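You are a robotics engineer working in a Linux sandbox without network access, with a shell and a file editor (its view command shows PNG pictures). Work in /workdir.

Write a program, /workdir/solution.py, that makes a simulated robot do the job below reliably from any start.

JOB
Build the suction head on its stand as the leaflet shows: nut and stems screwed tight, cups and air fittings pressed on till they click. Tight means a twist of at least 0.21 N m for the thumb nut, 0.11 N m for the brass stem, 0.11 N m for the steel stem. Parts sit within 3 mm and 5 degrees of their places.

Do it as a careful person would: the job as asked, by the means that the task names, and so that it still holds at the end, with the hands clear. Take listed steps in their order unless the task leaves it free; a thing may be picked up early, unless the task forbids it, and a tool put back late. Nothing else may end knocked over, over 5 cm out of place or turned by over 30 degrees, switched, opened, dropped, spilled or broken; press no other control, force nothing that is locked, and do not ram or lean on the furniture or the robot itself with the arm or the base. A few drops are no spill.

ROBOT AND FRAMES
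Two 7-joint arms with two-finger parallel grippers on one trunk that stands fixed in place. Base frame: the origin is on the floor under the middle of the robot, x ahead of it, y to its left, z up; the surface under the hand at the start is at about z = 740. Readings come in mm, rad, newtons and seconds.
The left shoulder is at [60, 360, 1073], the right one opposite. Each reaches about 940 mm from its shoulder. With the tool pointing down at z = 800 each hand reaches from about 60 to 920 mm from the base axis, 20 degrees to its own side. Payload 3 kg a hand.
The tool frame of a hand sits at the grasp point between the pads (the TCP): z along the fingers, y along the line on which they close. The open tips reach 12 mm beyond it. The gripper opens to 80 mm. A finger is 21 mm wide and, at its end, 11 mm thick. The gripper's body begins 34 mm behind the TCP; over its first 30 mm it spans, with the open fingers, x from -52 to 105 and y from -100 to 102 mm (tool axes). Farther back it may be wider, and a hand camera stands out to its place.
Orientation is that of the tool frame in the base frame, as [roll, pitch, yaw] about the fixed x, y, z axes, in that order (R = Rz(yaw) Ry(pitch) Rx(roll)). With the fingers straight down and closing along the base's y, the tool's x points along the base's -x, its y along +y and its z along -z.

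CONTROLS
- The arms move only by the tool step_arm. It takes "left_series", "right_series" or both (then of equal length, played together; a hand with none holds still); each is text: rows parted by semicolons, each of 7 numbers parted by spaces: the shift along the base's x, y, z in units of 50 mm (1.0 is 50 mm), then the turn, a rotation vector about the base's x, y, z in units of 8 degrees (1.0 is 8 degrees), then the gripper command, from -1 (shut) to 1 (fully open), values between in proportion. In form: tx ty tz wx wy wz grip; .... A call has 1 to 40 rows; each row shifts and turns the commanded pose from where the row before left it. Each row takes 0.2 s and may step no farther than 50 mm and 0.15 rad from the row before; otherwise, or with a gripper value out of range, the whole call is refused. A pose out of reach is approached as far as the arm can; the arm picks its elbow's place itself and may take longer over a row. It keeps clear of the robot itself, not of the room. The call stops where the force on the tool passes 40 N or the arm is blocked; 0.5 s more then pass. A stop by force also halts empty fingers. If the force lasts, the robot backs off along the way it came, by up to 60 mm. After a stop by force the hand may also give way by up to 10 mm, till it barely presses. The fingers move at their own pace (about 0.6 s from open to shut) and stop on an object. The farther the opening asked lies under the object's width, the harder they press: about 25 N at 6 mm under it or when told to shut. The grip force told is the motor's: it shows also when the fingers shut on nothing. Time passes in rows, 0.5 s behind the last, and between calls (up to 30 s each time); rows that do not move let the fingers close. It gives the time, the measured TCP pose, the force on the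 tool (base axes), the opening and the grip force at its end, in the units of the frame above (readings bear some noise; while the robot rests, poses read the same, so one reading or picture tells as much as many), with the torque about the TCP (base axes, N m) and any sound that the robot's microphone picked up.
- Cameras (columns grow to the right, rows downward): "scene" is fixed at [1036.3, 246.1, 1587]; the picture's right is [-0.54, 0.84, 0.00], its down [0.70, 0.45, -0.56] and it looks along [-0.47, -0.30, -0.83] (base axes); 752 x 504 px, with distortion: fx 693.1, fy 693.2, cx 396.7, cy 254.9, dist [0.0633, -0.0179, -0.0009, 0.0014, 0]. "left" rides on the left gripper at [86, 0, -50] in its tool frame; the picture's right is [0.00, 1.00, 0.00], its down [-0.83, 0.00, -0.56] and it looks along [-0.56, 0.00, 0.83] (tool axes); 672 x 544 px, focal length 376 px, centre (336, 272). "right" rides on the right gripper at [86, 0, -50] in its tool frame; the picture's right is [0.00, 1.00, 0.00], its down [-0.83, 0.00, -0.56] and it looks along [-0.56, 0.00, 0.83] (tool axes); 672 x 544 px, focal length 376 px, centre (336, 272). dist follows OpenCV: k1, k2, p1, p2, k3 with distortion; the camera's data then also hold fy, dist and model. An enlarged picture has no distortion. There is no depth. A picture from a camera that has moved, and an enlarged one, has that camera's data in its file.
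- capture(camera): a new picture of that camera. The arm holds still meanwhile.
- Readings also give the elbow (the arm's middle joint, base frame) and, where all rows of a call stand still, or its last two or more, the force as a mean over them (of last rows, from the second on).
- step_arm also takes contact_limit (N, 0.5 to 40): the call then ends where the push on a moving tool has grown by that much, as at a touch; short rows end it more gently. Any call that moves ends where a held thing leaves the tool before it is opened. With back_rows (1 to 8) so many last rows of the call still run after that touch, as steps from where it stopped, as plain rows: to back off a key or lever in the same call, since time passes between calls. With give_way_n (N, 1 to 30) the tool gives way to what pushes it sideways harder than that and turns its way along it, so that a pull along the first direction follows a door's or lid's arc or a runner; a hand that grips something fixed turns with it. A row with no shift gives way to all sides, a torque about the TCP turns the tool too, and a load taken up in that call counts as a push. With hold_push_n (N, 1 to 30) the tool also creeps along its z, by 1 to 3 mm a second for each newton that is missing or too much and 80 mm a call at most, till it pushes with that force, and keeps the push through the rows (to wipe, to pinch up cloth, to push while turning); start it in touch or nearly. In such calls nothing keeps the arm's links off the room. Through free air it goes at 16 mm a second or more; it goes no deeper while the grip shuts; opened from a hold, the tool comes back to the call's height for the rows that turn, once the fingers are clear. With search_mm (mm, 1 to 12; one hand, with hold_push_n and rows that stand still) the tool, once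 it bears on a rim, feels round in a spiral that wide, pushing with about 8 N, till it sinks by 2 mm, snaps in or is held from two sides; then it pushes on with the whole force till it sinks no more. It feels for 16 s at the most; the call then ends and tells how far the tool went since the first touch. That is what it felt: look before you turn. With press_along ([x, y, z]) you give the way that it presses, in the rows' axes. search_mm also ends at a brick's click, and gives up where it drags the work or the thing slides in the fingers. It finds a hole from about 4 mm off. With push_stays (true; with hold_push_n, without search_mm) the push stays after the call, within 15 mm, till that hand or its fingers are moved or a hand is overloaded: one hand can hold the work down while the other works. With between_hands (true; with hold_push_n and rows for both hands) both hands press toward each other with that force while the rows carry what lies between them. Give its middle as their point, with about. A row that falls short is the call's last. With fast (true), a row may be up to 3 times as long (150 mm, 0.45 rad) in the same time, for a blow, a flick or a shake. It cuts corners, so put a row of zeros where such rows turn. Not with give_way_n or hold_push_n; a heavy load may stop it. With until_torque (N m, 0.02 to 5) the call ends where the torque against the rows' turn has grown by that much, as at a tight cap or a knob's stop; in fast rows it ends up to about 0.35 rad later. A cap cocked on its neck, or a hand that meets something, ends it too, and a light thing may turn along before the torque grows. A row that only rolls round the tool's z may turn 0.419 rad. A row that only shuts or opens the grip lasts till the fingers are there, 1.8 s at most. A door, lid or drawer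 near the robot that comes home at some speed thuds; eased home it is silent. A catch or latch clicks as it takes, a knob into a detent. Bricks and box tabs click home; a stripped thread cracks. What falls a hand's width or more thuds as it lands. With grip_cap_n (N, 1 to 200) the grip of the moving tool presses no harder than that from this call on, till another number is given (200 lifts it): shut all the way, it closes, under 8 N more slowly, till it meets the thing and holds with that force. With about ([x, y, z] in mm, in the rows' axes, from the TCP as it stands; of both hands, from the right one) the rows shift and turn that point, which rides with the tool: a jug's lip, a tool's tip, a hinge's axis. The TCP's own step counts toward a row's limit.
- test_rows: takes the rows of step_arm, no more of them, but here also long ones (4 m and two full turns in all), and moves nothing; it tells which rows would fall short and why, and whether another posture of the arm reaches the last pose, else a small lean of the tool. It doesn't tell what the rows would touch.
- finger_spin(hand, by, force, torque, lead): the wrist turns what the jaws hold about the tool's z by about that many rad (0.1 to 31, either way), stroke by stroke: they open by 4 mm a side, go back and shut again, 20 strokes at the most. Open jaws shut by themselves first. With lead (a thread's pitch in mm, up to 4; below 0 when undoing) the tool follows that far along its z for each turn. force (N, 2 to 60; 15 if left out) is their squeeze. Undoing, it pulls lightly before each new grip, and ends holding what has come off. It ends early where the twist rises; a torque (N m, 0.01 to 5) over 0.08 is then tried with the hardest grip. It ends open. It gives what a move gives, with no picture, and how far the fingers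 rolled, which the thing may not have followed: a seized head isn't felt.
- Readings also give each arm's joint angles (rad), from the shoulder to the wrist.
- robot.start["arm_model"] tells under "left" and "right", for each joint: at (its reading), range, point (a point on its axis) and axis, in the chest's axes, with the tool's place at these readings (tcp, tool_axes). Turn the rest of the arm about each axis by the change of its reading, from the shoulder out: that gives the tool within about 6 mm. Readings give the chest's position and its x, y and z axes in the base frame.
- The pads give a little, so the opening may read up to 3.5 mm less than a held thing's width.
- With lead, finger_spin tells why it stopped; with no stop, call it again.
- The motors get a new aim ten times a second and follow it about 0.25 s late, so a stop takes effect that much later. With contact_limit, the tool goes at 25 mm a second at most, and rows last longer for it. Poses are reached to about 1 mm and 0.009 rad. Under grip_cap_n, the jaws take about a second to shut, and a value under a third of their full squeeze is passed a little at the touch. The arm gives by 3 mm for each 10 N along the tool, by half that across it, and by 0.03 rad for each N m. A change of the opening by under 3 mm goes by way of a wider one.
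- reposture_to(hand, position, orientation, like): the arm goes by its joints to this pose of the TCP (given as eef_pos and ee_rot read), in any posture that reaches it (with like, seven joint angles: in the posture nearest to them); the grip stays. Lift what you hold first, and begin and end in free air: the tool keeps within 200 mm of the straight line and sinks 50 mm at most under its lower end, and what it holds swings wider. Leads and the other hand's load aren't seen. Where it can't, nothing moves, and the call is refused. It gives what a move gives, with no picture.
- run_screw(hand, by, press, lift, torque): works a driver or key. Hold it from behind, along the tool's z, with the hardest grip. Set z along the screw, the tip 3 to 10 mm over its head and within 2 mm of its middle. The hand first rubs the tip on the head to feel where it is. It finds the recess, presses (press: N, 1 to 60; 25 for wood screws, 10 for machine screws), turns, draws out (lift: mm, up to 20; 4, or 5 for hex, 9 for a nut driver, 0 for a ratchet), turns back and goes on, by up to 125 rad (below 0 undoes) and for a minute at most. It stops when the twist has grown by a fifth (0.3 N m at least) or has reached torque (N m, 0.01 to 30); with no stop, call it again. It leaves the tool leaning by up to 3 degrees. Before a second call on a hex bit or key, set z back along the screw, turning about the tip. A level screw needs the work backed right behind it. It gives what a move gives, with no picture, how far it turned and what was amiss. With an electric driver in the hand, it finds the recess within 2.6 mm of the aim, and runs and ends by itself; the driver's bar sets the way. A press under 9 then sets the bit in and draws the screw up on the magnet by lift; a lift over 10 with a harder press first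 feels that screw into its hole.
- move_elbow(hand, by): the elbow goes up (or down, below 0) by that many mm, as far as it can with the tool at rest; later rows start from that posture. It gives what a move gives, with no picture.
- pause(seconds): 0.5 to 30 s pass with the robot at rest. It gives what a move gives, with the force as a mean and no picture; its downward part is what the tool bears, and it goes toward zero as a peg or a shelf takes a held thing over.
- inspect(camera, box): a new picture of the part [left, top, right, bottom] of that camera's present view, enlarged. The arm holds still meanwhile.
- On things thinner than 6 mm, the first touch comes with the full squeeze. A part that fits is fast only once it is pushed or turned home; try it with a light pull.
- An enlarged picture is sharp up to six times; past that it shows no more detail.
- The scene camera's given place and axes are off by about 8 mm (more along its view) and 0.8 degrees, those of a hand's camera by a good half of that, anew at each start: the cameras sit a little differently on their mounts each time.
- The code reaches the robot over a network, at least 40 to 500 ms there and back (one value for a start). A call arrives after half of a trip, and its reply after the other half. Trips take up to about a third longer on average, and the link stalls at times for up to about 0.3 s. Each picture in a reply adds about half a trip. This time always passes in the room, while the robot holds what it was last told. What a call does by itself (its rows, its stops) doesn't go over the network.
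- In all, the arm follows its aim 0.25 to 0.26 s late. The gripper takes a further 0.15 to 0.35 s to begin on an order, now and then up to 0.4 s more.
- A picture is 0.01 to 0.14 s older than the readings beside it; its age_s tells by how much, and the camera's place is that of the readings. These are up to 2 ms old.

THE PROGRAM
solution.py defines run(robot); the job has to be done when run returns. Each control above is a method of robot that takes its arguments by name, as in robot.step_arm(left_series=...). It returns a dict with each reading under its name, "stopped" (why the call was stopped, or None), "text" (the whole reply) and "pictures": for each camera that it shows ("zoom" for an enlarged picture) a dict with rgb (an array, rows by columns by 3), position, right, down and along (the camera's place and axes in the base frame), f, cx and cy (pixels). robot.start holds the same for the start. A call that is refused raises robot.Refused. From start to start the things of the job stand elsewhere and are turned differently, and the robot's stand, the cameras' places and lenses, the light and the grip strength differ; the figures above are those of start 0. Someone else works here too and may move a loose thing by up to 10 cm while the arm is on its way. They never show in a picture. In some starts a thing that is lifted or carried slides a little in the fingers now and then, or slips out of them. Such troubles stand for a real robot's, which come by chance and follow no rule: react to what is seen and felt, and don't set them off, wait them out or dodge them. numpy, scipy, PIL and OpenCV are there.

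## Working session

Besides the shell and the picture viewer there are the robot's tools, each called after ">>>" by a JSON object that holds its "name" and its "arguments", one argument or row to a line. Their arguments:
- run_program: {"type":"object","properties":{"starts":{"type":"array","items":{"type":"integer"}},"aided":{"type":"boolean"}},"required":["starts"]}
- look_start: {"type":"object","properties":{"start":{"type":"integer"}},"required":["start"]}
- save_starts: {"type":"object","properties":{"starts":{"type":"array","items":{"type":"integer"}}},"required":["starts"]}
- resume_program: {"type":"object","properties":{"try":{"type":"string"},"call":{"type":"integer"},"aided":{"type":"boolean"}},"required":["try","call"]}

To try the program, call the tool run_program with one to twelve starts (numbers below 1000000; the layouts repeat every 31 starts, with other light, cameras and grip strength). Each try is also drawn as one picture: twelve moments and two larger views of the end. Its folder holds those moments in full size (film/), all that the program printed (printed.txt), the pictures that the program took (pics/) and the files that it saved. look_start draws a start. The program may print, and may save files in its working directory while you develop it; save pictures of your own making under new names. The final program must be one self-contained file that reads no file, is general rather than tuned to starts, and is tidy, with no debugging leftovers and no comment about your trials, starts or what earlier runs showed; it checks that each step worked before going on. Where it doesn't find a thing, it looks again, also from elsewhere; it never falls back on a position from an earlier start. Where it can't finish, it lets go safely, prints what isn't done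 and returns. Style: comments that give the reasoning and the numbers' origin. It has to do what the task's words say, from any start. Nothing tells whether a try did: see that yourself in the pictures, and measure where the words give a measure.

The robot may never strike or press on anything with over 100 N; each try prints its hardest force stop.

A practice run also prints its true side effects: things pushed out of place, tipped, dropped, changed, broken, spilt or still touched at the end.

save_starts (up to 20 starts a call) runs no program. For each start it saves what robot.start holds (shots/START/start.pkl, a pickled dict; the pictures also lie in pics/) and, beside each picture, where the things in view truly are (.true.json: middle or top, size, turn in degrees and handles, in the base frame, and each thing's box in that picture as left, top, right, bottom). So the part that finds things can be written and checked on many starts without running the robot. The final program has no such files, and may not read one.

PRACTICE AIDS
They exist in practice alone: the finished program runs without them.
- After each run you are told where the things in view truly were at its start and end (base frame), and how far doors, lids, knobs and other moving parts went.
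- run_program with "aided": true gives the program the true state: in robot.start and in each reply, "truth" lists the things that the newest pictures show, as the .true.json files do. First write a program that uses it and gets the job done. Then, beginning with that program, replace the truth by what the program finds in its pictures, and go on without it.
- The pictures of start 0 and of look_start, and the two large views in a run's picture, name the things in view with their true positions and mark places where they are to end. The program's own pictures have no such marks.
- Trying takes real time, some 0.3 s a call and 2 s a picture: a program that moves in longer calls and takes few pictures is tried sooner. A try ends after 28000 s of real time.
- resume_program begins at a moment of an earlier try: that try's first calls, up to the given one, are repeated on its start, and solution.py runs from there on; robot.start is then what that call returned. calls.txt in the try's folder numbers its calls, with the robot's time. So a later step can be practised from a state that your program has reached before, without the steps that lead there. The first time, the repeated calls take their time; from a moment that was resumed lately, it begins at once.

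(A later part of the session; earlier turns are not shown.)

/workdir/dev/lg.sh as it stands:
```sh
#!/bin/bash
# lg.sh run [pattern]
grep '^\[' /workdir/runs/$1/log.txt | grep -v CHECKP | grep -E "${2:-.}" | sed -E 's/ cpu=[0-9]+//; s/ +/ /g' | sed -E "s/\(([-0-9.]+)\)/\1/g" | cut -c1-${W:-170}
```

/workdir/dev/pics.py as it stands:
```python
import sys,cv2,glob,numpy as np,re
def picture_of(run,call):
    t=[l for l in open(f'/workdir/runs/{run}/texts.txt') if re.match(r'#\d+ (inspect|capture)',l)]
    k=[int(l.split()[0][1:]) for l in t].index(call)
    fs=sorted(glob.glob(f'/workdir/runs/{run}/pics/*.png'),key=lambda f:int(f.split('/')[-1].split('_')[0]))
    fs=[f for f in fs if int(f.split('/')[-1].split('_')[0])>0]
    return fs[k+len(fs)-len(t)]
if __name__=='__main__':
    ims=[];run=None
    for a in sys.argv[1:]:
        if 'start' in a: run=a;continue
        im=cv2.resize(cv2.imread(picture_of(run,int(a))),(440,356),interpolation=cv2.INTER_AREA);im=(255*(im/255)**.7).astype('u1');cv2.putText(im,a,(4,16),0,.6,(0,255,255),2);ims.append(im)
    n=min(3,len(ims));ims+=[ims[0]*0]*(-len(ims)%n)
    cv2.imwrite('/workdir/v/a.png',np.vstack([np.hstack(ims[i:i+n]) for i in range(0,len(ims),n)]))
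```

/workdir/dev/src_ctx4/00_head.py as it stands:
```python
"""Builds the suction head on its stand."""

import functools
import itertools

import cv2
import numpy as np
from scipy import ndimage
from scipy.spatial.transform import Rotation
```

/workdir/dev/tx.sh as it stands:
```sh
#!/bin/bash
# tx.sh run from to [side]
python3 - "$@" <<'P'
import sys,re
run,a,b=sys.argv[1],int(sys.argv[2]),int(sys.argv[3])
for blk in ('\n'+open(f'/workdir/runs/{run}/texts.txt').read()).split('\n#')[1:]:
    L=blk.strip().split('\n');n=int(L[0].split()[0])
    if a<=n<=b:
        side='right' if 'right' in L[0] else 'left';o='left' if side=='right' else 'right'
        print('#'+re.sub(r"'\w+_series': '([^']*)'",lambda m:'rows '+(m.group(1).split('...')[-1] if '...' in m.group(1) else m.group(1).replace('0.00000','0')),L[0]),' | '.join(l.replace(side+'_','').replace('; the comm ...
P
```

```bash
cd /workdir && W=170 dev/lg.sh 025_start44 "fitting|>>|SETB" | grep -v "hold .*-1.500" | head -14; echo; W=170 dev/lg.sh 025_start41 | grep -v "hold .*-1.500" | awk -F'[][ ]' '$2>=30 && $2<=200' | grep -v "search [^t]\|search t[hi]\|search tool arm\|elbow"| awk '!/search tool flange/ || n++<6' | head -28; dev/tx.sh 025_start41 36 38 | cut -c1-260;  grep -B22 "hardest force\|passed 40\|passes 40" runs/025_start35/texts.txt | grep "^#\|stopped" | head -3; dev/lg.sh 025_start35 ">>|SETB" | head
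```

```text
[28 t=35] search inner air fitting 0.491 [ 584.31 -196.05 739.56] 0.000
[28 t=35] search outer air fitting 0.446 [444.38 -15.4 739.84] 0.000
[100 t=192] SETBACK the tool arm has slid in the fingers
[132 t=248] SETBACK the washer isn't where it should be
[252 t=828] >> heard: snap
[273 t=862] plan inner air fitting ('left', 1.54, ([-0.3 , 0. , -0.96]), 0, ([ 3. , 0. , 25.6]), (27.6, ([ 0., 0., 50.])), (27.6, ([ 0., 0., 50.])))
[275 t=869] sight inner air fitting [ 0.84 -0.32 0. ] -0.000 0.934 0.450
[280 t=876] hold inner air fitting 0.000 [-0. 0. -0.12] -0.000 0.730 0.473 13.000
[281 t=880] >> heard: thud, thud, thud
[283 t=883] SETBACK the inner air fitting has slipped
[289 t=893] search inner air fitting 0.000 None None
[304 t=909] search inner air fitting 0.315 [506.93 65.86 776.22] 3.108
[310 t=941] search inner air fitting 0.319 [483.32 39.52 776.55] 3.044
[316 t=956] search inner air fitting 0.292 [495.23 82.65 775.73] 3.029

[30 t=69] sight tool flange [ 0.06 -0.86 -0. ] -0.002 0.784 0.575
[33 t=75] width 6.900 7.800 [ 0.16 0.74 -0.57] 200
[35 t=78] hold tool flange 0.000 [ 0. -0.01 0.46] -0.021 0.632 0.517 6.900
[38 t=84] SETBACK the tool flange has slipped
[44 t=93] search tool flange 0.319 [765.1 2.23 767.83] 1.555
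[59 t=136] search tool flange 0.312 [761.04 0.45 768.83] 1.568
[65 t=179] search tool flange 0.000 None None
[71 t=193] search tool flange 0.000 None None
[77 t=211] search tool flange 0.000 None None
[85 t=226] search tool flange 0.000 None None
[146 t=448] calibrated right 0.806 [634.89 -0.33 739.82] -3.135 [-0.11 0. 0.11] [-1.71 0.82 2.24]
[170 t=498] SETBACK the tool flange is nowhere to be seen
[182 t=532] examined tool flange [ 1.75 2.75 -0.51] 1.912 2.006 0.496 0.489
[182 t=532] aside tool flange 12 None
[182 t=532] aside tool flange 12 None
[182 t=532] aside tool flange 24 None
[182 t=532] aside tool flange 24 None
[182 t=532] aside tool flange 24 None
[182 t=532] aside tool flange 0 None
[182 t=532] aside tool flange 0 None
[182 t=532] shove tool flange ('right', ([833.18, -88.74, 757.56]), ([ 0.26, 0.15, -0.96]), ([-17.5 , 30.31, 0. ]))
[185 t=568] shoved [-18.38 30.44 1.74] [-17.5 30.31 0. ] [-1.4 -1.7 4.1] None
#36 step_arm {rows x19} time_s: 80.7 | eef_pos: [734.2, -2.8, 862.1] | ee_rot: [3.128, -0.098, -0.105] | contact_force: [-1.2, -0.5, 0.1] | gripper_width: 0.0 | finger_force: 27.9 | stopped in row 7 (left hand): the held thing left the tool
#37 pause {'seconds': 1.0} time_s: 82.4 | eef_pos: [734.4, -2.6, 862.1] | ee_rot: [3.128, -0.098, -0.105] | contact_force: [0.3, 0.5, -1.3] | mean force: [-0.13, -0.14, -0.18] | gripper_width: 0.0 | finger_force: 27.9
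#38 step_arm {rows 0 0 0 0 0 0 -0.75000, 'grip_cap_n': 200} time_s: 83.7 | eef_pos: [734.4, -2.6, 862.1] | ee_rot: [3.128, -0.098, -0.105] | contact_force: [0.4, -0.4, -0.3] | mean force: [-0.11, -0.09, 0.34] | gripper_width: 10.1 | finger_force: 0.1
[39 t=67] SETBACK the tool flange doesn't go in
[265 t=802] >> heard: snap
```

```bash
cd /workdir && dev/tx.sh 025_start44 278 282 | cut -c1-280; W=170 dev/lg.sh 025_start35 | awk -F'[][ ]' '$2>=29 && $2<=60' | grep -v "hold .*-1.500"; dev/tx.sh 025_start35 36 46 | grep -i "stopped\|search" | cut -c1-420; python3 dev/pics.py 025_start41 35 025_start44 280 025_start35 35 37 025_start41 40 42
```

```text
#278 step_arm {rows 0 0 0 0 0 0 -1.00000, 'grip_cap_n': 200} time_s: 873.8 | eef_pos: [581.5, -196.9, 766.4] | ee_rot: [3.138, -0.302, 0.007] | contact_force: [-0.5, 0.4, -0.1] | mean force: [-0.15, -0.04, 0.01] | gripper_width: 13.0 | finger_force: 29.0
#279 step_arm {rows x6, 'contact_limit': 15} time_s: 876.5 | eef_pos: [582.9, -196.7, 815.3] | ee_rot: [3.138, -0.302, 0.007] | contact_force: [0.3, 0.0, 0.4] | gripper_width: 13.0 | finger_force: 28.5
#280 inspect {'camera': 'left', 'box': [183, 264, 514, 531]} 
#281 step_arm {rows x37} time_s: 880.4 | eef_pos: [578.0, -142.5, 941.7] | ee_rot: [2.976, -0.161, 0.652] | contact_force: [0.1, 0.5, -0.8] | gripper_width: 0.0 | finger_force: 21.9 | heard: thud, thud, thud | stopped in row 11 (left hand): the held thing left the tool
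#282 pause {'seconds': 1.0} time_s: 881.9 | eef_pos: [577.1, -142.9, 941.3] | ee_rot: [2.978, -0.157, 0.651] | contact_force: [-0.1, -0.1, 0.1] | mean force: [0.13, -0.13, 0.13] | gripper_width: 0.0 | finger_force: 22.2
[30 t=52] sight tool flange [ 0.32 0.3 -0. ] -0.001 0.811 0.574
[33 t=57] width 7.100 7.800 [-0.45 -0.76 0.49] 200
[35 t=60] hold tool flange 0.000 [ 0. -0. 0.86] -0.005 0.748 0.528 7.100
[37 t=63] hold tool flange 0.000 [ 0. -0. -0.15] 0.000 0.783 0.535 7.100
[39 t=67] lower tool flange [ 0.36 -1.65 11.71] [-0.1 0. 0.9] True
[39 t=67] SETBACK the tool flange doesn't go in
[43 t=76] put down tool flange [-1.85 1.73 3.91] [ 0.2 0.4 -0.7] True
[46 t=80] sight tool flange [ 0.66 -0.79 -0. ] 0.092 0.844 0.570
[46 t=80] plan tool flange ('left', 0.1, ([ 0., 0., -1.]), 0, ([ 0., 0., 38.]), (21.8, ([ 0., 0., 50.])), (21.8, ([ 0., 0., 50.])))
[48 t=82] sight tool flange [ 0.05 -0.12 -0. ] 0.002 0.854 0.574
[51 t=88] width 7.700 7.800 [ 0.23 2.38 -1.01] 200
[53 t=90] hold tool flange 0.000 [ 0. -0. -0.36] -0.005 0.808 0.548 7.700
[55 t=93] hold tool flange 0.000 [ 0. -0. -0.08] 0.000 0.804 0.543 7.700
[60 t=101] lower tool flange [-0.52 -0.24 -0.25] [ 0.3 -0.6 0.2] True
#38 step_arm {rows x5, 'contact_limit': 6} time_s: 66.1 | eef_pos: [634.9, 47.8, 819.2] | ee_rot: [-3.138, 0.005, 1.054] | contact_force: [0.3, -0.7, -0.6] | gripper_width: 7.2 | finger_force: 27.6 | stopped in row 5 (left hand): the force on the tool changed by as much as was asked
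#39 step_arm {rows x5, 'contact_limit': 5} time_s: 67.2 | eef_pos: [635.0, 47.7, 819.2] | ee_rot: [-3.136, 0.005, 1.054] | contact_force: [-0.1, 0.0, 0.9] | gripper_width: 7.2 | finger_force: 28.6 | stopped in row 3 (left hand): the force on the tool changed by as much as was asked
#43 step_arm {rows x9, 'contact_limit': 3} time_s: 76.2 | eef_pos: [565.9, -138.7, 781.4] | ee_rot: [3.14, -0.003, 1.056] | contact_force: [0.2, 0.4, -0.7] | gripper_width: 7.2 | finger_force: 28.0 | stopped in row 5 (left hand): the force on the tool changed by as much as was asked
```

View /workdir/v/a.png

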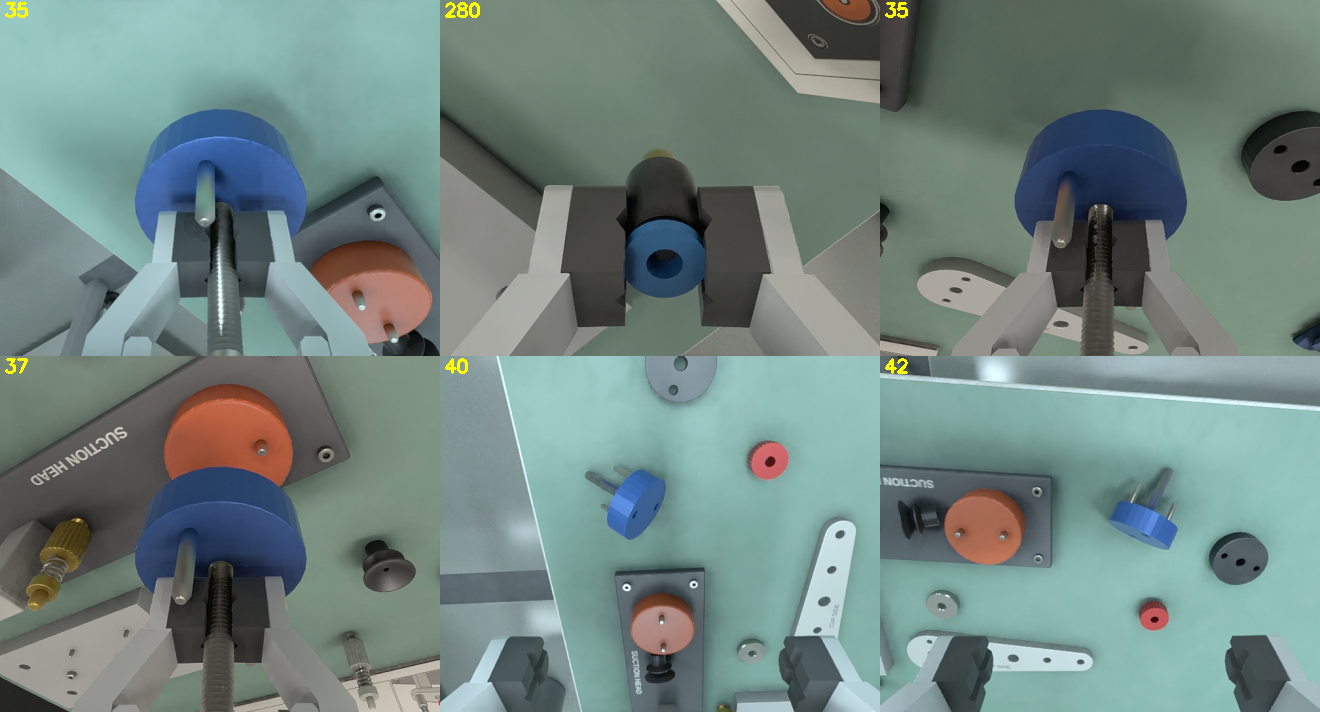

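```bash
cd /workdir; ls; ls src dev; wc -l src/*.py; cat build.sh
```

```text
build.sh
dev
mont.py
pics
runs
shots
solution.py
src
start0
v
dev:
base.py
c1.py
cache_009_start0.pkl
cache_009_start10.pkl
cache_009_start23.pkl
cache_009_start5.pkl
cache_010_start12.pkl
cache_010_start15.pkl
cache_010_start29.pkl
cache_010_start3.pkl
cache_010_start6.pkl
cache_010_start7.pkl
cache_024_start1.pkl
cache_024_start10.pkl
cache_024_start12.pkl
cache_024_start15.pkl
cache_024_start3.pkl
cache_024_start5.pkl
cache_024_start6.pkl
cache_024_start7.pkl
cache_parts_009_start0.pkl
cache_parts_009_start10.pkl
cache_parts_009_start23.pkl
cache_parts_010_start12.pkl
cache_parts_010_start15.pkl
cache_parts_010_start29.pkl
cache_parts_010_start3.pkl
cache_parts_010_start6.pkl
cache_parts_010_start7.pkl
cal0.py
cal3.npy
cams3.pkl
e.py
e1.py
e2.py
e3.py
ed.py
g1.py
g2.py
g3.py
g4.py
g5.py
g6.py
harness.py
k1.py
k2.py
k3.py
k4.py
k5.py
k6.py
k7.py
lay.py
lg.sh
mont.py
off.py
p2.py
par.sh
pics.py
plan1.py
plan2.py
q.py
r.sh
sb.sh
sol.py
src_ctx4
src_ctx5
t1.py
t2.py
t3.py
t4.py
t5.py
t6.py
t7.py
t8.py
tx.sh
util.py
x1.py
x2.py
x3.py
x4.py
x5.py
x6.py
x7.py

src:
00_head.py
10_geometry.py
20_shapes.py
25_parts.py
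30_vision.py
35_search.py
36_fixtures.py
37_finder.py
40_arm.py
50_space.py
55_bench.py
60_grips.py
70_hands.py
80_job.py
    12 src/00_head.py
   345 src/10_geometry.py
   112 src/20_shapes.py
    79 src/25_parts.py
   154 src/30_vision.py
   162 src/35_search.py
    52 src/36_fixtures.py
   114 src/37_finder.py
   202 src/40_arm.py
    86 src/50_space.py
   308 src/55_bench.py
   249 src/60_grips.py
   270 src/70_hands.py
   211 src/80_job.py
  2356 total
#!/bin/bash
# usage: build.sh [extra dev files]
cd /workdir; cat src/*.py > dev/sol.py; cat dev/sol.py "$@" > solution.py
```

```bash
cd /workdir; cat src/00_head.py src/10_geometry.py src/20_shapes.py src/25_parts.py
```

```text
"""Builds the suction head on its stand."""

import collections
import functools
import itertools
import re

import cv2
import numpy as np
from scipy import ndimage
from scipy.spatial.transform import Rotation

# ---------------------------------------------------------------------------
# Geometry: poses and solids. Lengths are mm, angles rad, forces N.
# ---------------------------------------------------------------------------

UP = np.array([0.0, 0.0, 1.0])
note = checkpoint = lambda *words: None  # DEV


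class Setback(Exception):
    """A step didn't work; it may be tried anew."""

    weight = 1


class Lost(Setback):
    """The whole bench was searched in vain; there is little point in doing that often."""

    weight = 5


class NoWay(Setback):
    """A hand can't get to where it was to go, and hasn't moved."""


def turn(vector):
    """Rotation matrix of a rotation vector."""
    return cv2.Rodrigues(np.asarray(vector, float).reshape(3, 1))[0]


def turn_of(matrix):
    """Rotation vector of a rotation matrix."""
    return Rotation.from_matrix(matrix).as_rotvec()


def unit(vector):
    vector = np.asarray(vector, float)
    return vector / np.maximum(np.linalg.norm(vector, axis=-1, keepdims=True), 1e-9)


def length(vector):
    return float(np.linalg.norm(vector))


def level(angle):
    """The horizontal direction at this angle from the base's x."""
    return np.array([np.cos(angle), np.sin(angle), 0.0])


def bearing(vector):
    return float(np.arctan2(vector[1], vector[0]))


def wrap(angle, period=2 * np.pi):
    return (angle + period / 2) % period - period / 2


def angle_between(a, b):
    return float(np.arccos(np.clip(unit(a) @ unit(b), -1, 1)))


def swing(a, b):
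    """The shortest rotation that takes direction a to direction b."""
    axis = np.cross(a, b)
    if length(axis) < 1e-9:
        axis = np.cross(a, [0.6, 0.8, 0.1])
    return turn(unit(axis) * angle_between(a, b))


class Pose:
    """A place p and axes R (as columns)."""

    def __init__(self, p=(0, 0, 0), R=None):
        self.p = np.array(p, float)
        self.R = np.eye(3) if R is None else np.array(R, float)

    def __matmul__(self, other):
        return Pose(self.p + self.R @ other.p, self.R @ other.R)

    def inverse(self):
        return Pose(-self.R.T @ self.p, self.R.T)

    def out(self, points):
        return np.asarray(points, float) @ self.R.T + self.p

    def into(self, points):
        return (np.asarray(points, float) - self.p) @ self.R

    def shifted(self, by):
        return Pose(self.p + by, self.R)

    def raised(self, by):
        return Pose(self.p + UP * by, self.R)

    def turned(self, vector, about=None):
        about = self.p if about is None else about
        R = turn(vector)
        return Pose(about + R @ (self.p - about), R @ self.R)

    def toward(self, other, share):
        return Pose(self.p + (other.p - self.p) * share,
                    turn(turn_of(other.R @ self.R.T) * share) @ self.R)

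    @property
    def axis(self):
        return self.R[:, 2]

    @property
    def yaw(self):
        return bearing(self.R[:, 0])

    @property
    def tilt(self):
        return angle_between(self.axis, UP)

    @property
    def lying(self):
        return abs(self.axis[2]) < 0.6


def upright(p, yaw=0.0):
    return Pose(p, turn(UP * yaw))


def circle(radius, centre, spacing=1.5):
    """Points and tangents round a level circle."""
    count = int(np.clip(2 * np.pi * radius / spacing, 14, 72))
    a = np.arange(count) * 2 * np.pi / count
    c, s, zero = np.cos(a), np.sin(a), np.zeros(count)
    return np.c_[c, s, zero] * radius + centre, np.c_[-s, c, zero]


def segment(a, b, spacing=1.5):
    """Points and tangents along a straight edge, its ends left out."""
    a, b = np.array(a, float), np.array(b, float)
    count = int(np.clip(length(b - a) / spacing, 1, 36))
    share = (np.arange(count)[:, None] + 0.5) / count
    return a + (b - a) * share, np.tile(unit(b - a), (count, 1))


def joined(pieces):
    return tuple(np.concatenate(column) for column in zip(*pieces))


class Lathe:
    """A turned solid. Its outline runs from the axis at the bottom to the axis at the top, as
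    (radius, height, colour of the face that begins there)."""

    CELL, RIM = 0.2, 14.0

    def __init__(self, outline, at=(0, 0), smooth=()):
        self.rh = np.array([point[:2] for point in outline], float)
        self.colours = [point[2] for point in outline[:-1]]
        self.at = np.array([at[0], at[1], 0.0])
        self.rings = [circle(r, self.at + UP * h) for k, (r, h) in enumerate(self.rh)
                      if r > 0 and k not in smooth]
        self.low = np.array([0.0, self.rh[:, 1].min() - self.RIM])
        self.high = self.rh.max(0) + self.RIM
        r, h = np.meshgrid(*(np.arange(a, b + self.CELL, self.CELL) for a, b in zip(self.low, self.high)),
                           indexing="ij")
        gap, inside = np.full(r.shape, np.inf), np.zeros(r.shape, bool)
        for (r0, h0), (r1, h1) in zip(self.rh, self.rh[1:]):
            share = np.clip(((r - r0) * (r1 - r0) + (h - h0) * (h1 - h0))
                            / ((r1 - r0) ** 2 + (h1 - h0) ** 2), 0, 1)
            gap = np.minimum(gap, np.hypot(r - r0 - share * (r1 - r0), h - h0 - share * (h1 - h0)))
            if h0 != h1:
                inside ^= ((h0 > h) != (h1 > h)) & (r < r0 + (h - h0) * (r1 - r0) / (h1 - h0))
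        self.field = np.where(inside, -gap, gap).astype(np.float32)

    def distance(self, points):
        r = np.hypot(points[..., 0] - self.at[0], points[..., 1] - self.at[1])
        h = points[..., 2]
        rc, hc = np.minimum(r, self.high[0]), np.clip(h, self.low[1], self.high[1])
        near = self.field[(rc / self.CELL + 0.5).astype(int), ((hc - self.low[1]) / self.CELL + 0.5).astype(int)]
        return near + np.hypot(r - rc, h - hc)

    def edges(self, eye):
        """Its rings, and the lines where each face turns away from the eye."""
        pieces, eye = list(self.rings), eye - self.at
        for (r0, h0), (r1, h1) in zip(self.rh, self.rh[1:]):
            if abs(h1 - h0) > 1.4:
                cosine = (r0 + (r1 - r0) / (h1 - h0) * (eye[2] - h0)) / max(np.hypot(*eye[:2]), 1e-6)
                for side in (-1, 1) if abs(cosine) < 0.95 else ():
                    way = level(bearing(eye) + side * np.arccos(cosine))
                    pieces.append(segment(self.at + way * r0 + UP * h0, self.at + way * r1 + UP * h1))
        return joined(pieces)

    def skin(self, spacing):
        points, colours = [], []
        for a, b, colour in zip(self.rh, self.rh[1:], self.colours):
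            for r, h, _ in segment([*a, 0], [*b, 0], spacing)[0]:
                count = max(3, int(2 * np.pi * r / spacing))
                angles = np.arange(count) * 2 * np.pi / count + h
                points += [self.at + level(angle) * r + UP * h for angle in angles]
                colours += [colour] * count
        return np.array(points), np.array(colours)


class Slab:
    """A convex outline (counter-clockwise) drawn out from one height to another."""

    def __init__(self, outline, bottom, top, colour):
        self.corners = np.array(outline, float)
        self.bottom, self.top, self.colour = bottom, top, colour
        sides = np.roll(self.corners, -1, 0) - self.corners
        self.normals = unit(np.c_[sides[:, 1], -sides[:, 0]])
        self.offsets = (self.normals * self.corners).sum(1)
        self.lines = joined([segment([*a, z], [*(a + side), z], 3) for z in (bottom, top)
                             for a, side in zip(self.corners, sides)]
                            + [segment([*a, bottom], [*a, top], 3) for a in self.corners if len(sides) == 4])

    def distance(self, points):
        across = (points[..., :2] @ self.normals.T - self.offsets).max(-1)
        along = np.maximum(self.bottom - points[..., 2], points[..., 2] - self.top)
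        return np.minimum(np.maximum(across, along), 0) + np.hypot(np.maximum(across, 0), np.maximum(along, 0))

    def edges(self, eye):
        return self.lines

    def skin(self, spacing):
        low, high = self.corners.min(0), self.corners.max(0)
        grid = np.stack(np.meshgrid(*(np.arange(a + spacing / 2, b, spacing) for a, b in zip(low, high))), -1)
        grid = grid[(grid @ self.normals.T - self.offsets).max(-1) < -1]
        points = [np.c_[grid, np.full(len(grid), z)] for z in (self.bottom, self.top)]
        for z in segment([0, 0, self.bottom], [0, 0, self.top], spacing)[0][:, 2]:
            points += [segment([*a, z], [*b, z], spacing)[0]
                       for a, b in zip(self.corners, np.roll(self.corners, -1, 0))]
        points = np.concatenate(points)
        return points, np.array([self.colour] * len(points))


class Moved:
    """A solid set at a pose within its shape."""

    def __init__(self, solid, pose):
        self.solid, self.pose = solid, pose

    def distance(self, points):
        return self.solid.distance(self.pose.into(points))

    def edges(self, eye):
        points, tangents = self.solid.edges(self.pose.into(eye))
        return self.pose.out(points), tangents @ self.pose.R.T

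    def skin(self, spacing):
        points, colours = self.solid.skin(spacing)
        return self.pose.out(points), colours


def box(x0, x1, y0, y1, bottom, top, colour="any"):
    return Slab([(x0, y0), (x1, y0), (x1, y1), (x0, y1)], bottom, top, colour)


def peg(radius, bottom, top, at, tip=1.5):
    """A steel pin with a tapered tip."""
    return Lathe([(0, bottom, "any"), (radius, bottom, "any"), (radius, top - tip, "any"),
                  (radius - 0.7 * tip, top, "any"), (0, top)], at, smooth=(2,))


class Shape:
    """Solids that belong together, and the mouths of holes in them as (radius, x, y, z)."""

    def __init__(self, solids, holes=(), spacing=4.0):
        self.solids = solids
        self.holes = [circle(hole[0], np.array(hole[1:], float), 1.0) for hole in holes]
        points, colours = joined([solid.skin(spacing) for solid in solids])
        outer = self.distance(points) > -0.3
        self.points, self.colours = points[outer], colours[outer]
        self.cloud = np.concatenate([self.points, self.edges(UP * 1e6)[0]])
        self.middle = (self.cloud.min(0) + self.cloud.max(0)) / 2
        self.radius = np.linalg.norm(self.cloud - self.middle, axis=1).max() + 1
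        self.round = len(solids) == 1 and isinstance(solids[0], Lathe) and not any(hole[1] or hole[2] for hole in holes)
        self.looks = {}

    def distance(self, points):
        return np.min([solid.distance(points) for solid in self.solids], axis=0)

    def edges(self, eye):
        return joined([solid.edges(eye) for solid in self.solids] + self.holes)

    def look(self, eye):
        """A sample of the edges (points, tangents) and of the faces (points, colours) that show from about there.
        It is kept, for directions 4 degrees apart, as a search asks for it many times."""
        way = eye - self.middle
        spin = bearing(way) * self.round
        key = (round((bearing(way) - spin) / 0.07), round(angle_between(way, UP) / 0.07), round(4 * np.log(length(way))))
        if key not in self.looks:
            eye = self.middle + turn(UP * key[0] * 0.07) @ turn([0, key[1] * 0.07, 0]) @ UP * np.exp(key[2] / 4)
            self.looks[key] = []
            for points, more in (self.edges(eye), (self.points, self.colours)):
                seen = np.flatnonzero(~Thing(self, Pose()).hides(points, eye))
                seen = seen[::1 + len(seen) // 130]
                self.looks[key] += [points[seen], more[seen]]
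        points, tangents, faces, colours = self.looks[key]
        back = turn(UP * spin).T
        return points @ back, tangents @ back, faces @ back, colours


class Thing:
    """A shape at a pose."""

    def __init__(self, shape, pose):
        self.shape, self.pose = shape, pose

    @property
    def middle(self):
        return self.pose.out(self.shape.middle)

    @property
    def cloud(self):
        return self.pose.out(self.shape.cloud)

    def distance(self, points):
        return self.shape.distance(self.pose.into(points))

    def gap(self, points):
        """Least distance to any of the points; only those near the thing are tried."""
        rough = np.linalg.norm(points - self.middle, axis=-1) - self.shape.radius
        near = rough < 30
        return float(self.distance(points[near]).min()) if near.any() else float(rough.min(initial=1e3))

    def hides(self, points, eye):
        """Which of the points the thing hides from the eye: their sight lines are walked."""
        ways = unit(eye - points)
        along = ((self.middle - points) * ways).sum(1)
        half = self.shape.radius ** 2 - ((self.middle - points) ** 2).sum(1) + along ** 2
        half = np.sqrt(np.maximum(half, 0))
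        begin = np.maximum(along - half, 0.5)
        end = np.minimum(along + half, np.linalg.norm(eye - points, axis=1))
        hidden = np.zeros(len(points), bool)
        walking = np.flatnonzero(begin < end)
        while len(walking):
            gap = self.distance(points[walking] + ways[walking] * begin[walking, None])
            hidden[walking] = gap < -0.25
            begin[walking] += np.maximum(gap, 0.8)
            walking = walking[~hidden[walking] & (begin[walking] < end[walking])]
        return hidden


def in_sight(points, eye, things):
    seen = np.ones(len(points), bool)
    for thing in things:
        seen[seen] = ~thing.hides(points[seen], eye)
    return seen


# ---------------------------------------------------------------------------
# The things of the job, as measured on the things themselves. z = 0 is each one's foot.
# ---------------------------------------------------------------------------

def one_colour(colour, outline, **options):
    return Lathe([(r, h, colour) for r, h in outline], **options)


def both_faces(height, holes):
    return [(r, x, y, z) for r, x, y in holes for z in (0, height)]


def stem_shape(colour, thread, knurl, barb):
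    """Thread, knurled body, spring, collar and the barb that takes a cup."""
    return Shape([Lathe([(0, 0, colour), (thread, 0, colour), (thread, 7.7, colour), (knurl, 7.7, colour),
                         (knurl, 30.2, colour), (5.0, 30.2, "any"), (5.0, 46.2, colour), (7.4, 46.2, colour),
                         (7.4, 52.7, colour), (barb, 52.7, colour), (barb, 58.0, colour),
                         (barb - 1.3, 60.3, colour), (0, 60.3)], smooth=(5, 6, 10))], spacing=3)


def cup_shape(colour, neck, fold, waist, lip, floor):
    """Neck, one fold of bellows, and the lip with its hollow."""
    return Shape([one_colour(colour, [(0, 0), (neck, 0), (neck, 11.3), (fold, 15.3), (waist, 19.5), (lip, 24.7),
                                      (lip, 25.6), (lip - 1, 25.6), (floor, 20.2), (0, 20.2)], smooth=(5, 7, 8))],
                 [(2.0, 0, 0, 20.2), (neck - 4, 0, 0, 0)], spacing=3)


def arm_outline():
    """Round a hub of radius 27 and, 166 mm on, a tip of radius 14."""
    side = np.arccos((27 - 14) / 166)
    return ([(level(a) * 14)[:2] + (166, 0) for a in np.linspace(-side, side, 11)]
            + [(level(a) * 27)[:2] for a in np.linspace(side, 2 * np.pi - side, 19)])


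PIN_RADIUS = 18.0  # the stand's pins, the flange's dowels and their holes all lie on this circle
SEAT_TOP = 30.0
STAND = Shape([
    box(-53.7, 198.9, -44.8, 44.8, 0, 9.6, "slate"),
    one_colour("orange", [(0, 9.6), (31.85, 9.6), (31.85, SEAT_TOP - 1.2), (30.4, SEAT_TOP), (0, SEAT_TOP)]),
    peg(2.95, SEAT_TOP, 38, (PIN_RADIUS, 0)), peg(2.95, SEAT_TOP, 38, (-PIN_RADIUS, 0)),
    box(134.8, 158.4, -11.9, 11.9, 9.6, 61.8, "pale")],
    [(1.95, x, y, 14.3) for x in (-42.3, 187.5) for y in (-33, 33)], spacing=7)
TRAY_TOP = 16.0
TRAY_ON_BENCH = Pose([219.6, 139.9, 0])  # the tray is bolted down beside the stand
WALL = 590.0  # the wall behind the bench, along the stand's y
TRAY = Shape([box(-87.2, 87.2, -55, 55, 0, TRAY_TOP, "grey"),
              peg(1.8, TRAY_TOP, 24, (-60, -30), 1), peg(1.8, TRAY_TOP, 24, (0, -30), 1),
              peg(4.3, TRAY_TOP, 20, (-30, 0), 0.8), peg(4.3, TRAY_TOP, 20, (30, 0), 0.8)],
             [(7, -60, 30, TRAY_TOP), (5.2, 0, 30, TRAY_TOP), (5.2, 60, 30, TRAY_TOP), (5.2, 60, -30, TRAY_TOP)],
             spacing=7)
FLANGE = Shape([one_colour("blue", [(0, 0), (27.9, 0), (27.9, 17.8), (0, 17.8)]), peg(3.9, 17.8, 64, (0, 0)),
                peg(2.5, 17.8, 42, (0, PIN_RADIUS), 2), peg(2.5, 17.8, 42, (0, -PIN_RADIUS), 2)],
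               [(3.3, x, 0, 0) for x in (-PIN_RADIUS, PIN_RADIUS)])
SPACER = Shape([one_colour("black", [(0, 0), (25.9, 0), (25.9, 13.8), (0, 13.8)])],
               both_faces(13.8, [(4.5, 0, 0), (3.0, 0, PIN_RADIUS), (3.0, 0, -PIN_RADIUS)]))
ARM = Shape([Slab(arm_outline(), 0, 10, "pale")],
            both_faces(10, [(4.5, 0, 0), (3.0, 0, PIN_RADIUS), (3.0, 0, -PIN_RADIUS),
                            (4.5, 52, 0), (6.3, 90, 0), (4.5, 128, 0), (4.5, 166, 0)]), spacing=5)
WASHER = Shape([one_colour("steel", [(0, 0), (15.9, 0), (15.9, 7.7), (0, 7.7)])],
               both_faces(7.7, [(4.6, 0, 0)]), spacing=3)
NUT = Shape([one_colour("red", [(0, 0), (10, 0), (10, 7), (14.6, 7), (14.6, 19), (0, 19)])],
            both_faces(19, [(4.2, 0, 0)]), spacing=3)
BRASS_STEM = stem_shape("brass", 5.8, 10.8, 3.9)
STEEL_STEM = stem_shape("steel", 3.8, 8.8, 2.9)
BLACK_CUP = cup_shape("black", 8.0, 14.3, 9.3, 16.9, 4.0)
ORANGE_CUP = cup_shape("orange", 7.0, 10.0, 6.5, 11.9, 5.5)
FITTING = Shape([Lathe([(0, 0, "brass"), (3.9, 0, "brass"), (3.9, 8, "black"), (6.8, 8, "black"),
                        (6.8, 25, "black"), (4.4, 25, "any"), (4.4, 27.1, "blue"), (6.9, 27.1, "blue"),
                        (6.9, 29.1, "blue"), (0, 29.1)], smooth=(5, 6))], [(3.0, 0, 0, 29.1)], spacing=2.5)
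# The leaflet's board leans back from its lower edge (the x axis) over a foot that lies on the mat.
LEAFLET = Shape([Moved(box(-210, 210, 0, 297, -3, 0, "pale"), Pose(R=turn([np.radians(63), 0, 0]))),
                 box(-210, 210, 6, 193, 0, 1, "any")], spacing=12)

# The hand in the tool frame, as seen and as felt with a pin: boxes (x0, x1, y0, y1, z0, z1) and a rim round each.
# A finger is drawn with its pad's face at y = 0. The body bulges in two balls; the last three are its plug and camera.
FINGER_BOXES = [(-10.5, 10.5, 0, 12.5, 4, 12, 0), (-10.5, 10.5, 0, 16.5, -5.5, 4, 0),
                (-10.5, 10.5, 5, 21, -23, -5.5, 0), (-10.5, 10.5, 11, 31, -34, -23, 0)]
BODY_BOXES = [(-31.5, 31.5, -102, 102, -134, -34.3, 0), (0, 0, 51, 51, -86, -86, 54), (0, 0, 0, 0, -215, -130, 48),
              (-52, -31, -16, 16, -80, -41.5, 0), (31, 80, -10, 10, -96, -66, 0), (76, 110, -13, 13, -81, -44, 0)]
FINGER = Shape([box(*corners[:6]) for corners in FINGER_BOXES], spacing=8)
LENS = Pose([86, 0, -50], [[0, -0.8266, -0.5628], [1, 0, 0], [0, -0.5628, 0.8266]])


def fingers(tool, width):
    return [Thing(FINGER, tool @ upright([0, side * width / 2, 0], np.pi * (side < 0))) for side in (1, -1)]


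class Hand:
    """The hand's room at one opening. It is the same on both sides of its xz plane, so one side stands for both."""

    def __init__(self, width):
        boxes = np.array(BODY_BOXES + FINGER_BOXES, np.float32)
        spans, self.rims = boxes[:, :6].reshape(-1, 3, 2), boxes[:, 6]
        spans[len(BODY_BOXES):, 1] += width / 2
        self.centres, self.halves = spans.mean(2), (spans[..., 1] - spans[..., 0]) / 2

    def gap(self, tool, points, most):
        """From the nearest of the points, told up to the given distance."""
        local = tool.into(points).astype(np.float32)
        local[:, 1] = np.abs(local[:, 1])
        local = local[(local[:, 2] < 12 + most) & (local[:, 1] < 105 + most) & (np.abs(local[:, 0] - 29) < 82 + most)]
        x, y, z = (np.abs(local[:, k] - self.centres[:, k, None]) - self.halves[:, k, None] for k in range(3))
        outside = np.sqrt(np.maximum(x, 0) ** 2 + np.maximum(y, 0) ** 2 + np.maximum(z, 0) ** 2)
        inside = np.minimum(np.maximum(np.maximum(x, y), z), 0)
        return float((outside + inside - self.rims[:, None]).min(initial=most))

    def lowest(self, tool, fingers_only=False):
        up = tool.R[2] * [1, -np.sign(tool.R[2, 1]), 1]
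        heights = self.centres @ up - self.halves @ np.abs(up) - self.rims
        return tool.p[2] + float(heights[len(BODY_BOXES) * fingers_only:].min())


class Part(Thing):
    """A loose part. Its pose is None while it isn't known.

    seat: where its foot belongs, from the middle of the stand's seat at table height.
    cue: the colour by which it is spotted, and that patch's height and size.
    sure: the likeness that only the part itself reaches; it is lower for parts with faint edges.
    bands: where it can be gripped, best first, as (x, lowest point of the pads on it, width);
        those that begin below 0 are for when it is upside down.
    entry: how far it goes on or in, and how much of that it has to be screwed or pressed.
    period: the turn about its axis after which it is the same again; 0 for any turn.
    topples: the tilts (degrees) at which it can lie, other than upright.
    twist: how tight it is to be screwed (N m). clicks: it is pressed on."""

    def __init__(self, name, shape, seat, cue, sure, bands, entry, period=0.0, topples=(), twist=None, clicks=False):
        super().__init__(shape, None)
        self.name, self.seat, self.cue, self.sure, self.bands = name, Pose(seat), cue, sure, bands
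        (self.entry, self.driven), self.period, self.topples = entry, period, np.radians(topples)
        self.twist, self.clicks = twist, clicks
        # Let go at less than this tilt, it drops onto its foot: 0.6 of the angle at which it would tip over.
        self.leeway = 0.6 * np.arctan2(np.abs(shape.cloud[shape.cloud[:, 2] < 0.1, 1]).max(), shape.middle[2])
        self.done = False
        self.clicked = False  # heard since it was last lifted
        self.examined = False  # seen from close by and from several sides since it was last moved
        self.last_place = None  # where to look first once it is lost
        self.misses = []  # places where it was expected, but not seen

    def forget(self):
        if self.pose:
            self.last_place, self.pose = self.middle, None
        self.done = self.examined = False

    def miss(self):
        self.misses.append(self.middle)
        self.forget()

    def skewed(self, skew):
        """Its pose once fingers that shut at an angle to it have turned it where it lies."""
        return self.pose.turned(UP * skew, self.pose.out(UP * self.bands[0][1]))

    def resting(self, spot, yaw, tilt=0.0):
        """Its pose with its middle over a spot and its lowest point at the spot's height."""
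        axes = turn(UP * yaw) @ turn([0, tilt, 0])
        middle = axes @ self.shape.middle
        return Pose(spot - [middle[0], middle[1], (self.shape.cloud @ axes[2]).min()], axes)

    def poses(self, spot, tilts):
        """All the ways it can be turned at those tilts, in steps of 12 to 20 degrees."""
        level_yaws = np.arange(0, self.period, 0.2) if self.period else [0.0]
        return [self.resting(spot, yaw, tilt) for tilt in tilts
                for yaw in (np.arange(18) * np.pi / 9 if 0 < tilt < 3.1 else level_yaws)]


def parts_of_the_job():
    """In the leaflet's order. Each lies on the one before; threads and spigots go into the arm, 72 mm up."""
    # The tool arm balances at x = 67; it tapers, so the pads meet it with their edge nearer to the hub.
    along_arm = [(x, 1.3, 55.7 - 0.157 * x) for x in (67, 77, 57, 88, 46)]
    fitting = dict(shape=FITTING, cue=("blue", 28, 12), sure=0.42, entry=(8, 1.5), topples=(90, 180), clicks=True,
                   bands=[(0, 14, 13.6), (0, 18, 13.6), (0, 10, 13.6), (0, 21, 13.6), (0, -1, 13.6)])
    return [
        Part("tool flange", FLANGE, (0, 0, 30), ("blue", 14, 50), 0.48, [(0, 26, 7.8), (0, 37, 7.8), (0, 46, 7.8)], (8, 0),
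             period=np.pi, topples=(90,)),
        Part("spacer", SPACER, (0, 0, 48), ("black", 10, 46), 0.48, [(0, 2.5, 51.8), (0, 7, 51.8)], (46, 0),
             period=np.pi, topples=(90,)),
        Part("tool arm", ARM, (0, 0, 62), ("pale", 10, 40), 0.48, along_arm, (32, 0), period=2 * np.pi),
        Part("washer", WASHER, (0, 0, 72), ("steel", 7, 28), 0.52, [(0, 1.3, 31.8)], (22, 0), topples=(90,)),
        Part("thumb nut", NUT, (0, 0, 80), ("red", 15, 26), 0.55,
             [(0, 7.5, 29.2), (0, 11, 29.2), (0, -6, 29.2), (0, -9, 29.2)], (13.5, 7), topples=(90, 180, 57), twist=0.21),
        Part("brass stem", BRASS_STEM, (90, 0, 64.3), ("brass", 15, 22), 0.44,
             [(0, 19.5, 21.6), (0, 15, 21.6), (0, 23, 21.6), (0, 10, 21.6)], (7.5, 3.3), topples=(90,), twist=0.11),
        Part("steel stem", STEEL_STEM, (166, 0, 64.3), ("steel", 52, 15), 0.47,
             [(0, 19.5, 17.6), (0, 15, 17.6), (0, 23, 17.6), (0, 10, 17.6)], (7.5, 3.3), topples=(90,), twist=0.11),
        Part("black cup", BLACK_CUP, (90, 0, 117), ("black", 18, 26), 0.53,
             [(0, 13, 33.8), (0, 18, 33.8), (0, -3, 28.6), (0, -6, 28.6)], (7.6, 4), topples=(68, 180), clicks=True),
        Part("orange cup", ORANGE_CUP, (166, 0, 117), ("orange", 17, 20), 0.53,
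             [(0, 13, 23.8), (0, 18, 23.8), (0, -3, 20), (0, -6, 20)], (7.6, 4), topples=(80, 180), clicks=True),
        Part("inner air fitting", seat=(52, 0, 64), **fitting),
        Part("outer air fitting", seat=(128, 0, 64), **fitting)]
```

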